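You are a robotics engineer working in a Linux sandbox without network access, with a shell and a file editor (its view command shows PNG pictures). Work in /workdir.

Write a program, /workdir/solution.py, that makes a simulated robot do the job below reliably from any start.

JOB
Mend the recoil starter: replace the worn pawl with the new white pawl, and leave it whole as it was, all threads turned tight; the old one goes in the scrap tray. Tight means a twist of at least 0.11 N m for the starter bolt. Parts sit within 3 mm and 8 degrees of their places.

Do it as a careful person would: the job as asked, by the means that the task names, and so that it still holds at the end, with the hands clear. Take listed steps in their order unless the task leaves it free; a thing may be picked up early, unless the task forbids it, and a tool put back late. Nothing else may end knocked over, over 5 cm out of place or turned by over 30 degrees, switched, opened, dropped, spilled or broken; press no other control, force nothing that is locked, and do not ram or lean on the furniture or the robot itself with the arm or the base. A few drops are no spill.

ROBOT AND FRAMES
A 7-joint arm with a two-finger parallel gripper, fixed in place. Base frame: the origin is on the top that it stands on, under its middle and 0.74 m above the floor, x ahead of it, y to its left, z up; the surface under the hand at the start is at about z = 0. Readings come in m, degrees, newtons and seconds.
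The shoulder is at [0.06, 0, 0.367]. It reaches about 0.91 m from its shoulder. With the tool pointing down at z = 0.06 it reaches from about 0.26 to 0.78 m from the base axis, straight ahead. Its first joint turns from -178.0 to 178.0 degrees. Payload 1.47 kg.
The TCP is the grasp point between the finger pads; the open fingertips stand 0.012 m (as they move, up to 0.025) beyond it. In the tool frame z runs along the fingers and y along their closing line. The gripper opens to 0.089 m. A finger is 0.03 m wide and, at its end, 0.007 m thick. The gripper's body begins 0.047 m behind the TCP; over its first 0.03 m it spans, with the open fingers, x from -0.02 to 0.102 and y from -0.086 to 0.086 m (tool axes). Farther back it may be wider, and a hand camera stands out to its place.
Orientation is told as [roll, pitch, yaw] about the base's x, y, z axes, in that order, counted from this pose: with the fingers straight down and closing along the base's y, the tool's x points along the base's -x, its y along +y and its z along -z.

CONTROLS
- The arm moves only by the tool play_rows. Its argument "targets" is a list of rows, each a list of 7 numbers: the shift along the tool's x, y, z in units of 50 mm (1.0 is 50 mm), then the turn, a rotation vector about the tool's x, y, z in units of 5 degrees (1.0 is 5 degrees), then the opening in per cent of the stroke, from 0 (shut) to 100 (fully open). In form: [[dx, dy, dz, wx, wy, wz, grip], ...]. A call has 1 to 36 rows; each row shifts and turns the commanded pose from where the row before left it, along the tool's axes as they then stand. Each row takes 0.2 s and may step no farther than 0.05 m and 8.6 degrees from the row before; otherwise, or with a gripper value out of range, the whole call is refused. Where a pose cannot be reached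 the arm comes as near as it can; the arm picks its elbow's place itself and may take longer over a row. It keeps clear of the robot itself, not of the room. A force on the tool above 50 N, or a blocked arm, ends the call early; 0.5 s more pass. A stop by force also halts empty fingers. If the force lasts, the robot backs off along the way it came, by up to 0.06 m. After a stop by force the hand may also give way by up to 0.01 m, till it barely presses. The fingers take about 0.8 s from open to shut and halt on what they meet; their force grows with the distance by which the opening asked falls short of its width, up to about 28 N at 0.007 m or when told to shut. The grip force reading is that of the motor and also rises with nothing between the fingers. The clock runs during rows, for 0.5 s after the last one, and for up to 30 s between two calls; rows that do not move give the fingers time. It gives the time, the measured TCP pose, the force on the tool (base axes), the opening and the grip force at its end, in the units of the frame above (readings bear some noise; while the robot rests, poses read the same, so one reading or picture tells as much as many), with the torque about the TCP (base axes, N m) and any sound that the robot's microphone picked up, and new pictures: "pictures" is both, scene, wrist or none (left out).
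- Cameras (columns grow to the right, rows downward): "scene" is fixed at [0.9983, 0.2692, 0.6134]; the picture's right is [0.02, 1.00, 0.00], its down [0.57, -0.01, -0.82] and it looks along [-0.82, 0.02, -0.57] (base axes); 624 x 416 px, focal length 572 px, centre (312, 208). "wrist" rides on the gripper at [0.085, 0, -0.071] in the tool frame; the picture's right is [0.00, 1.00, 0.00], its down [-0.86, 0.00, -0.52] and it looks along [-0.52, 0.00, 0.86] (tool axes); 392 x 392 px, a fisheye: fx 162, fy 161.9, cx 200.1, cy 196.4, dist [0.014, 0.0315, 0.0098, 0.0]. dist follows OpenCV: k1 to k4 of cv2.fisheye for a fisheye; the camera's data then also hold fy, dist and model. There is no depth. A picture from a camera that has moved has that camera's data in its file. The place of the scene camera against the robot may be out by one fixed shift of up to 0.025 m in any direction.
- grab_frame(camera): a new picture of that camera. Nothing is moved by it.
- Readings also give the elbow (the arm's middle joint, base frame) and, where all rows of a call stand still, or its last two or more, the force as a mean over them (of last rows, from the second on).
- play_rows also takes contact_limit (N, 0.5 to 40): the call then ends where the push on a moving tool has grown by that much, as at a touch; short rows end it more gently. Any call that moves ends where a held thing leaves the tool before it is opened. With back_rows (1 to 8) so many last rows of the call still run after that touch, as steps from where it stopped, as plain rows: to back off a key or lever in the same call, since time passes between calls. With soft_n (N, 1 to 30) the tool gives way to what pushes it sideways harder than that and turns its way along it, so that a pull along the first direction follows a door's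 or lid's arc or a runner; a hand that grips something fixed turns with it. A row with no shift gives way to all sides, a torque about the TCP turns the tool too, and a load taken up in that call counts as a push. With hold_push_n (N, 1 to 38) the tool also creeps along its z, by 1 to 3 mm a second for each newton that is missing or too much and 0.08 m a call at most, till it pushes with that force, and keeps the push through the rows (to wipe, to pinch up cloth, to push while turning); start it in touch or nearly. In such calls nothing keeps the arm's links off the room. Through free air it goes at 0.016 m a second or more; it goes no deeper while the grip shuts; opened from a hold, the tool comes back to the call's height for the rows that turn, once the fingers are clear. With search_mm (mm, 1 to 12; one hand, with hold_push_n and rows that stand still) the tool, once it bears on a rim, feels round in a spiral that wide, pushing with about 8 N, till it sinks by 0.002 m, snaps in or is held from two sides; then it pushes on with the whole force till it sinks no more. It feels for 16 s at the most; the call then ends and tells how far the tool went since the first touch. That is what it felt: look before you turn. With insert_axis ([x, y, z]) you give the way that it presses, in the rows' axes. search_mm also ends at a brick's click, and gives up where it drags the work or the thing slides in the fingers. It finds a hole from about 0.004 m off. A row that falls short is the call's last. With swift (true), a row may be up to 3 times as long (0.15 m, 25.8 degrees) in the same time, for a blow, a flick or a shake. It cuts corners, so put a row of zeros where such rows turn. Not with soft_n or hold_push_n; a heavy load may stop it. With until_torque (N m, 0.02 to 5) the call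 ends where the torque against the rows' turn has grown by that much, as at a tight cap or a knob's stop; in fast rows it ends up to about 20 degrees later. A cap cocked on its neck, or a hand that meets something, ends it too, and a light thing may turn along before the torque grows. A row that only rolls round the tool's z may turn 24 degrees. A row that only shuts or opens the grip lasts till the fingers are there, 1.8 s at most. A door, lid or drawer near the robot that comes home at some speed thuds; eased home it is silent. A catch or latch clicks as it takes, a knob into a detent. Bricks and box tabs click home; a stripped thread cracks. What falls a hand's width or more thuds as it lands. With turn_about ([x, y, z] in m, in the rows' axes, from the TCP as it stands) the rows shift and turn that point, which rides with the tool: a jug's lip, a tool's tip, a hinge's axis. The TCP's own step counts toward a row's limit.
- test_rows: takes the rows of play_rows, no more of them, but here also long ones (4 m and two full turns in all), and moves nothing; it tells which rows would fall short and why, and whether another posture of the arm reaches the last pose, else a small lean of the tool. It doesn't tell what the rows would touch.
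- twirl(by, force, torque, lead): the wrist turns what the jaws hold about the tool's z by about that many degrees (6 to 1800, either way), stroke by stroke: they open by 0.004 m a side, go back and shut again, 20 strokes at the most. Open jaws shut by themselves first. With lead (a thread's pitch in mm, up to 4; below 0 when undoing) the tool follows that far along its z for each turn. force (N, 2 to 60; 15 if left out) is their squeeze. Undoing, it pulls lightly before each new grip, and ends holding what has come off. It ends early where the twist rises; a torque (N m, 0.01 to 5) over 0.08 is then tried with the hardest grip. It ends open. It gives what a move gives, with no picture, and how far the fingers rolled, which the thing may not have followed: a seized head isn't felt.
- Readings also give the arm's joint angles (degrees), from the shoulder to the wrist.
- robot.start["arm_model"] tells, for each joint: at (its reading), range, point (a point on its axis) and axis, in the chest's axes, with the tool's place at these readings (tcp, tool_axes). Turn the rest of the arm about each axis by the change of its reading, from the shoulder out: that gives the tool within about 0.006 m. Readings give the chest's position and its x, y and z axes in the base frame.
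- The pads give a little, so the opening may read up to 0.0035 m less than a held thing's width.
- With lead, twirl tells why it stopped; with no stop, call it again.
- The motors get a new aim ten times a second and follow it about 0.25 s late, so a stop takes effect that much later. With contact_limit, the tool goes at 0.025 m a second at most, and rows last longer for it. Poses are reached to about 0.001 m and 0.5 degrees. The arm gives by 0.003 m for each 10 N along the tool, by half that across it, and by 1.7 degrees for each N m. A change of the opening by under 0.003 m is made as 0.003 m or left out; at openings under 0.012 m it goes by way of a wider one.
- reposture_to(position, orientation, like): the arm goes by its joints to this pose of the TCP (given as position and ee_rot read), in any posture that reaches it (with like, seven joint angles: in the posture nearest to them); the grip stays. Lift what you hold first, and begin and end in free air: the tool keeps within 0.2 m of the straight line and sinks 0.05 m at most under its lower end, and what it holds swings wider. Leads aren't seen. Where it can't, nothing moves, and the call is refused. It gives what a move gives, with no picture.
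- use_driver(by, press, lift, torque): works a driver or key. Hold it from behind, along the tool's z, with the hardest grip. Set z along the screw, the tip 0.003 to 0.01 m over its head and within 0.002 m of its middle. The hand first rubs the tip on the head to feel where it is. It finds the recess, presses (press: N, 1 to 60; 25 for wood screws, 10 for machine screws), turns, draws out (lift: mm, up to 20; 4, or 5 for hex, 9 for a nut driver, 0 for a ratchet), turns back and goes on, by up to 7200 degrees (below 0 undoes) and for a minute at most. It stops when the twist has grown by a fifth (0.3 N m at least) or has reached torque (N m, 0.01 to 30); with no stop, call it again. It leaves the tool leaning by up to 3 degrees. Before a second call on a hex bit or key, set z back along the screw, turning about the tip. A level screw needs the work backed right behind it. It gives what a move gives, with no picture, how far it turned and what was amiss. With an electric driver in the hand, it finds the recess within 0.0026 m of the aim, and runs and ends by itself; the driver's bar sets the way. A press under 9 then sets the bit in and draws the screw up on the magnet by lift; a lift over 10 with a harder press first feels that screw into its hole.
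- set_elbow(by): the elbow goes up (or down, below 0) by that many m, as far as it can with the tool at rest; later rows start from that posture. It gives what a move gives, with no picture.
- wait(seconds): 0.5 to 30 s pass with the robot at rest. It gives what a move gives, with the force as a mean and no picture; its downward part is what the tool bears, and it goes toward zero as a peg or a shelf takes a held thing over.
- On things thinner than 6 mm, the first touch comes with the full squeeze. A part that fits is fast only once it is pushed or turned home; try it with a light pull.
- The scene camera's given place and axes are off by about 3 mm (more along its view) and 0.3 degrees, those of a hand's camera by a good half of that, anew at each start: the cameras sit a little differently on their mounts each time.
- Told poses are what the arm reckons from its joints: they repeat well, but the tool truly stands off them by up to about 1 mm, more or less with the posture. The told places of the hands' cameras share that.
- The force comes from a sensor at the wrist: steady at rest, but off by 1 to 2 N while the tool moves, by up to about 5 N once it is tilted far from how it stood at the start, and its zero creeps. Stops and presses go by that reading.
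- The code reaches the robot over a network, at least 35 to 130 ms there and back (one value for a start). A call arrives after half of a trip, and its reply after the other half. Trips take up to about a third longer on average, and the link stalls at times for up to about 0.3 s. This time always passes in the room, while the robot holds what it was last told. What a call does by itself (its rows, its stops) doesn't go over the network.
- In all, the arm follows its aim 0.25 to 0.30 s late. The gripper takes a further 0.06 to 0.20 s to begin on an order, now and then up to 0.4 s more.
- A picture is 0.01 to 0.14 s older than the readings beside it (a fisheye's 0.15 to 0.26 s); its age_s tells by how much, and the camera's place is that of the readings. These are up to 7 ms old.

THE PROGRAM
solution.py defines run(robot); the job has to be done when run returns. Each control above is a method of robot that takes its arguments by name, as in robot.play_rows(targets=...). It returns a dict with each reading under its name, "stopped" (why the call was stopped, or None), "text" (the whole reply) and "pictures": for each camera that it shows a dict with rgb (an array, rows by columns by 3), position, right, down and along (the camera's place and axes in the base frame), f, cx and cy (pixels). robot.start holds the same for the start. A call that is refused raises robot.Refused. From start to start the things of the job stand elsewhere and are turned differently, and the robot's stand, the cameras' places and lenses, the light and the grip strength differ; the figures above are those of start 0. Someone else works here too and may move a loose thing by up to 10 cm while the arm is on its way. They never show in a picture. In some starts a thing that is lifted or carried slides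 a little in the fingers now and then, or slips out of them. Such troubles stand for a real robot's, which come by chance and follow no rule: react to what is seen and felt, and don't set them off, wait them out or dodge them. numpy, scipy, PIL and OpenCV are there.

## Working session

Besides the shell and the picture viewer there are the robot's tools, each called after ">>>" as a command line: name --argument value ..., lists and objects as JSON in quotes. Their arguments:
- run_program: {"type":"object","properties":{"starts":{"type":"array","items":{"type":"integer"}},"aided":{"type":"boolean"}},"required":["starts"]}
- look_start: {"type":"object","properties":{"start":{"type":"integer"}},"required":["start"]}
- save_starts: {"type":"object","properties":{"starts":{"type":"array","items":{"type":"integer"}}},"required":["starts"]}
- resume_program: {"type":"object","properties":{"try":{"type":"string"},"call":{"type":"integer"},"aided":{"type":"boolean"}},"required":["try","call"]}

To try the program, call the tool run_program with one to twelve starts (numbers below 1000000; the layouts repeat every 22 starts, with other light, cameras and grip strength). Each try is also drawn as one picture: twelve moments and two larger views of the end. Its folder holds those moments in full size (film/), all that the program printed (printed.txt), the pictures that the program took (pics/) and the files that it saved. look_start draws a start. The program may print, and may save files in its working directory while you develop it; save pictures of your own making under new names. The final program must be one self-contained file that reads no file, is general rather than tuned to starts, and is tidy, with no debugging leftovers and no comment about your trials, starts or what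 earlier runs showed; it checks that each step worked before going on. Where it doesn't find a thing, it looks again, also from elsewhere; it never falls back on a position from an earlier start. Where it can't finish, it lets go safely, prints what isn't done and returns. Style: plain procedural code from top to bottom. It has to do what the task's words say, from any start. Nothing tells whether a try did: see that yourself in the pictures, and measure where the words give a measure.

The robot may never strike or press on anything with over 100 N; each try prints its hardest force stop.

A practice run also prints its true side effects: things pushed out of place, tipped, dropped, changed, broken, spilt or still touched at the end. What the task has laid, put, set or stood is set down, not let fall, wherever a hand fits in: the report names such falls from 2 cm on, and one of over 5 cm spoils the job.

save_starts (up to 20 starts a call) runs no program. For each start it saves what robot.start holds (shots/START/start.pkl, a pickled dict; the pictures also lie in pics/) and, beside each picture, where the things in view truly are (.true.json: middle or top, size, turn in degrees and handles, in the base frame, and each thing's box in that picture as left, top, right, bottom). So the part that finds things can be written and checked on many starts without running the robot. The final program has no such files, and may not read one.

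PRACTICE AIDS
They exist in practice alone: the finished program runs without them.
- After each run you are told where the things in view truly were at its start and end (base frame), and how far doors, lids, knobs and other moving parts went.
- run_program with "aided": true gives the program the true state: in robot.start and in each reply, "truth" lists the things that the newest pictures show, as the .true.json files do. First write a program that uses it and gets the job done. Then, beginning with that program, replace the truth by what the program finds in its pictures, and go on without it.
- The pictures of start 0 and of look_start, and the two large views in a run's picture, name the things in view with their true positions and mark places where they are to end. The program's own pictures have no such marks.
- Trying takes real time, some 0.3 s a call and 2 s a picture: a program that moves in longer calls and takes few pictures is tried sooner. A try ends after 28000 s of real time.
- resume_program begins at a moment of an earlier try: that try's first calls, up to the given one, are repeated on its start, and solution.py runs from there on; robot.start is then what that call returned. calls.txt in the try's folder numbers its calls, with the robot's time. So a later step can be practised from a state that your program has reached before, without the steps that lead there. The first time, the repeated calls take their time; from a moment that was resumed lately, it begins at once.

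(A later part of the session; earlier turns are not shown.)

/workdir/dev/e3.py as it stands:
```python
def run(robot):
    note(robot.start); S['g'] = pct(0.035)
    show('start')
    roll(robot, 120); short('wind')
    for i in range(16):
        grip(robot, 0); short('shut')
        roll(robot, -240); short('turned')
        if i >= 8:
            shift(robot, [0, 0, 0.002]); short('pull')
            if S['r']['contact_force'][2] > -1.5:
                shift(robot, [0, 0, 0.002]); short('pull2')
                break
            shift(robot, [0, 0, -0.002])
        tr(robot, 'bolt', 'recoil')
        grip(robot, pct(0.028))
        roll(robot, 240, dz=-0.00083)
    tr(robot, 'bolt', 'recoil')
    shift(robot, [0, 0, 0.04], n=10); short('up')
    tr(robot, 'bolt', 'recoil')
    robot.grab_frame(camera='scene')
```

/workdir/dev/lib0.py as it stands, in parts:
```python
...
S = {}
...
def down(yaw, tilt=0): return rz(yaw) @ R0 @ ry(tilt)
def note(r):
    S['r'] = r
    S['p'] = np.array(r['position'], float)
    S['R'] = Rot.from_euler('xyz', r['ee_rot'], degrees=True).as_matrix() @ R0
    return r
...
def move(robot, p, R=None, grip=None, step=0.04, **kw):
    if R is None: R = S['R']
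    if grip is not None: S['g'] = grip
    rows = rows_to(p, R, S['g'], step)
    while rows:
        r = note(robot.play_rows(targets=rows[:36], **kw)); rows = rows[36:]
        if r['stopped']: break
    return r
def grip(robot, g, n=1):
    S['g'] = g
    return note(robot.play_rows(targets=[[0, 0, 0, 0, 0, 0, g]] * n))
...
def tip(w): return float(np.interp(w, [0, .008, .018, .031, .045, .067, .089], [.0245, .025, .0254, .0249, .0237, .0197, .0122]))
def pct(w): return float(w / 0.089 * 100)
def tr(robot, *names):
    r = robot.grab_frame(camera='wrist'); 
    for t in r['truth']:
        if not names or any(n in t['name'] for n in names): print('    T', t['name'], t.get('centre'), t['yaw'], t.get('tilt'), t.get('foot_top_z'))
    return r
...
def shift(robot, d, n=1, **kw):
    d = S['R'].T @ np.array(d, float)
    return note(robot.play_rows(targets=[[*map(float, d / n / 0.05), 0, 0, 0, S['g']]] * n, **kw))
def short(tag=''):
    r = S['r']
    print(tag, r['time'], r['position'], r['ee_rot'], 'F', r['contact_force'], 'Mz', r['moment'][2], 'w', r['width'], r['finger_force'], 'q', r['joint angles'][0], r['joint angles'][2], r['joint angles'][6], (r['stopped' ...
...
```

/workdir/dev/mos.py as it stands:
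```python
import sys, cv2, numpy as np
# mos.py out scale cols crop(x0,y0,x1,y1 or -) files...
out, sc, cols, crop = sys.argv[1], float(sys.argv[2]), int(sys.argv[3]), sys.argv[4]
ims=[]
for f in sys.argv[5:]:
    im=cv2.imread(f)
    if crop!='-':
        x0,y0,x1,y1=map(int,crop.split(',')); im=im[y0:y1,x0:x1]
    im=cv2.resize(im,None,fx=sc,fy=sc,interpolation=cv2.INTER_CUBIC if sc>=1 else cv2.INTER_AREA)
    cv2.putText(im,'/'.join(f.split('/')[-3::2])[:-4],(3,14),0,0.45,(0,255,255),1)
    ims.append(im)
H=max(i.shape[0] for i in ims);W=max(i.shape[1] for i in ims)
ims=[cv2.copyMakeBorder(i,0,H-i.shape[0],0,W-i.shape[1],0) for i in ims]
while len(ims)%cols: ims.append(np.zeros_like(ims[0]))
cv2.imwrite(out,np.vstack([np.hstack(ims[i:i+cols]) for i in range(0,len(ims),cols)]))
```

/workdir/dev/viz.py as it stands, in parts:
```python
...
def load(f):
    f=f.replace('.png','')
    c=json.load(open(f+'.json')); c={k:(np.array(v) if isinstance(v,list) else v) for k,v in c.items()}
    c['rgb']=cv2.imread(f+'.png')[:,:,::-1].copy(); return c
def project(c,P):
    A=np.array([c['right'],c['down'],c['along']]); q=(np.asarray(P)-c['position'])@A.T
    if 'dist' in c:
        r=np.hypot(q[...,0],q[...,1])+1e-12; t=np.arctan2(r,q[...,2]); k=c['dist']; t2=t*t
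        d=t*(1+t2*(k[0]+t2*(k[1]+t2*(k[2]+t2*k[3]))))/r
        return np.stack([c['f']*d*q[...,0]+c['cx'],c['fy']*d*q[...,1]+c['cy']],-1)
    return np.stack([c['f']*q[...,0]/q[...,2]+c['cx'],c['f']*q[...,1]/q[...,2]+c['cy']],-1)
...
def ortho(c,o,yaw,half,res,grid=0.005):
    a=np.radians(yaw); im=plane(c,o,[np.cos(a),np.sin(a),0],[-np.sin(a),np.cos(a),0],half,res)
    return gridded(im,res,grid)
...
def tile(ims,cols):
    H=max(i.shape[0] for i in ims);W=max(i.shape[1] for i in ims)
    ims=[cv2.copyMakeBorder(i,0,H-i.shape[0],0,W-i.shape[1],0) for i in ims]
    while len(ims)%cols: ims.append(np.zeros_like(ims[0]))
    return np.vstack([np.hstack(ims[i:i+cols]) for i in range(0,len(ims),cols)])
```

>>> resume_program --try "005_start0" --call 71

```text
start 0: the program ran to its end; ended at 187 s after 49 calls; force stops 0; side effects: none; picture: runs/006_start0/film.png
truly, at the start (base frame, m): recoil starter middle [0.244, 0.237, 0.031], turned 45.0 degrees; white pawl middle [0.332, 0.476, 0.011], turned 60.0 degrees; guide plate middle [0.238, 0.231, 0.051], turned 45.0 degrees; brake washer middle [0.238, 0.231, 0.059], turned 45.0 degrees; starter bolt middle [0.238, 0.231, 0.057], turned 45.0 degrees; worn pawl middle [0.25, 0.26, 0.032], turned 45.0 degrees; scrap top [0.435, 0.513, 0.004], turned 36.0 degrees; pawl block middle [0.492, 0.382, 0.008], turned 36.0 degrees; scrap tray middle [0.435, 0.513, 0.015], turned 36.0 degrees; starter leaflet middle [0.118, 0.499, 0.133], turned 38.0 degrees
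truly, at the end (base frame, m): recoil starter middle [0.244, 0.237, 0.031], turned 48.0 degrees; white pawl middle [0.332, 0.476, 0.011], turned 60.0 degrees; guide plate middle [0.239, 0.231, 0.051], turned 48.0 degrees; brake washer middle [0.239, 0.231, 0.06], turned 48.0 degrees; starter bolt middle [0.499, 0.367, 0.022], turned -175.0 degrees; worn pawl middle [0.249, 0.261, 0.032], turned 48.0 degrees; scrap top [0.435, 0.513, 0.004], turned 36.0 degrees; pawl block middle [0.492, 0.377, 0.008], turned 36.0 degrees; scrap tray middle [0.435, 0.513, 0.015], turned 36.0 degrees; starter leaflet middle [0.118, 0.499, 0.133], turned 38.0 degrees
2 0.4 0. ] [0.1, 0.3, -143.6] 141.0
[0, 0.5, 0] 1 0 {} err [0.4 1.1 0.1] [0.1, 0.3, -143.6] 141.8
[0, 0, 1] 1 0 {} err [0.4 1.  0.1] [0.1, 0.3, -143.6] 142.7
[0, 0, 1] 1 0 {} err [ 0.4  1.2 -0.1] [0.1, 0.3, -143.6] 143.5
[0, 0, 1] 1 0 {} err [0.1 1.1 0.2] [0.1, 0.3, -143.6] 144.2
[0, 0, 1] 1 0 {} err [0.3 0.8 0.1] [0.1, 0.3, -143.6] 145.1
[-2, 0, 0] 1 0 {} err [-0.   1.1 -0.3] [0.1, 0.3, -143.6] 145.8
[-2, 0, 0] 1 0 {} err [ 0.3  1.2 -0.1] [0.1, 0.3, -143.6] 146.7
[-2, 0, 0] 1 0 {} err [ 0.1  1.  -0. ] [0.1, 0.3, -143.6] 147.5
[-2, 0, 0] 1 0 {} err [ 0.1  1.3 -0. ] [0.1, 0.3, -143.6] 148.3
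[5, 0, 0] 1 0 {} err [ 0.2  0.1 -0.2] [0.1, 0.2, -143.6] 149.1
[-5, 0, 0] 1 0 {} err [ 0.1  0.9 -0.1] [0.1, 0.3, -143.6] 149.9
[5, 0, 0] 1 0 {} err [0.3 0.7 0.2] [0.1, 0.2, -143.6] 150.7
[-5, 0, 0] 1 0 {} err [-0.2  1.2 -0.2] [0.1, 0.3, -143.6] 151.5
[5, 0, 0] 1 0 {} err [-0.2  0.6 -0.3] [0.1, 0.2, -143.6] 152.3
[-5, 0, 0] 1 0 {} err [-0.   1.2 -0.1] [0.1, 0.3, -143.6] 153.1
[0, 0, 20] 1 0 {} err [-0.  -0.1 -0.3] [0.1, 0.2, -143.6] 153.9
[0, 0, -20] 1 0 {} err [0.5 1.4 0.5] [0.1, 0.3, -143.6] 154.7
[0, 0, 20] 1 0 {} err [-0.3  0.1 -0.4] [0.1, 0.2, -143.6] 155.5
[0, 0, -20] 1 0 {} err [0.1 0.7 1. ] [0.1, 0.3, -143.6] 156.3
[0, 0, 20] 1 0 {} err [-0.3  0.7 -0.4] [0.1, 0.3, -143.6] 157.1
[0, 0, -20] 1 0 {} err [-0.3  1.   0.2] [0.1, 0.3, -143.6] 158.1
[0, 0, 20] 10 0 {} err [0.3 0.8 0.4] [0.1, 0.3, -143.6] 160.7
[0, 0, -20] 10 0 {} err [-0.   0.8 -0. ] [0.1, 0.2, -143.6] 163.3
[0, 0, 20] 10 0 {} err [-0.2  0.6  0.2] [0.1, 0.3, -143.6] 165.9
[0, 0, -20] 10 0 {} err [-0.   0.5  0.1] [0.1, 0.2, -143.6] 168.5
[0, 0, 20] 2 5 {} err [-0.   0.7  0.5] [0.1, 0.3, -143.6] 170.5
[0, 0, -20] 2 5 {} err [-0.1  0.9  0.2] [0.1, 0.3, -143.6] 172.5
[0, 0, 20] 2 5 {} err [ 0.2  0.8 -0.1] [0.1, 0.3, -143.6] 174.5
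[0, 0, -20] 2 5 {} err [-0.4  0.3 -0. ] [0.1, 0.3, -143.6] 176.5
[0, 0, 20] 4 0 {'contact_limit': 5} err [-0.2  0.1 -0. ] [0.1, 0.3, -143.6] 177.9
[0, 0, -20] 4 0 {'contact_limit': 5} err [-0.5  1.1 -0.4] [0.1, 0.2, -143.6] 179.3
[0, 0, 20] 4 0 {'contact_limit': 5} err [-0.4  0.8  0.5] [0.1, 0.3, -143.6] 180.8
[0, 0, -20] 4 0 {'contact_limit': 5} err [0.4 1.1 0.2] [0.1, 0.3, -143.6] 182.2
[0, 0, 0] 1 0 {} err [0.3 0.8 0.3] [0.1, 0.3, -143.6] 183.0
[0, 0, 0] 1 0 {} err [0.3 0.9 0.3] [0.1, 0.3, -143.6] 183.8
[0, 0, 0] 1 0 {} err [0.3 0.8 0.3] [0.1, 0.3, -143.6] 184.6
[0, 0, 0] 1 0 {} err [0.3 0.9 0.2] [0.1, 0.3, -143.6] 185.8
[0, 0, 0] 1 0 {} err [0.3 0.8 0.2] [0.1, 0.3, -143.6] 187.0
```

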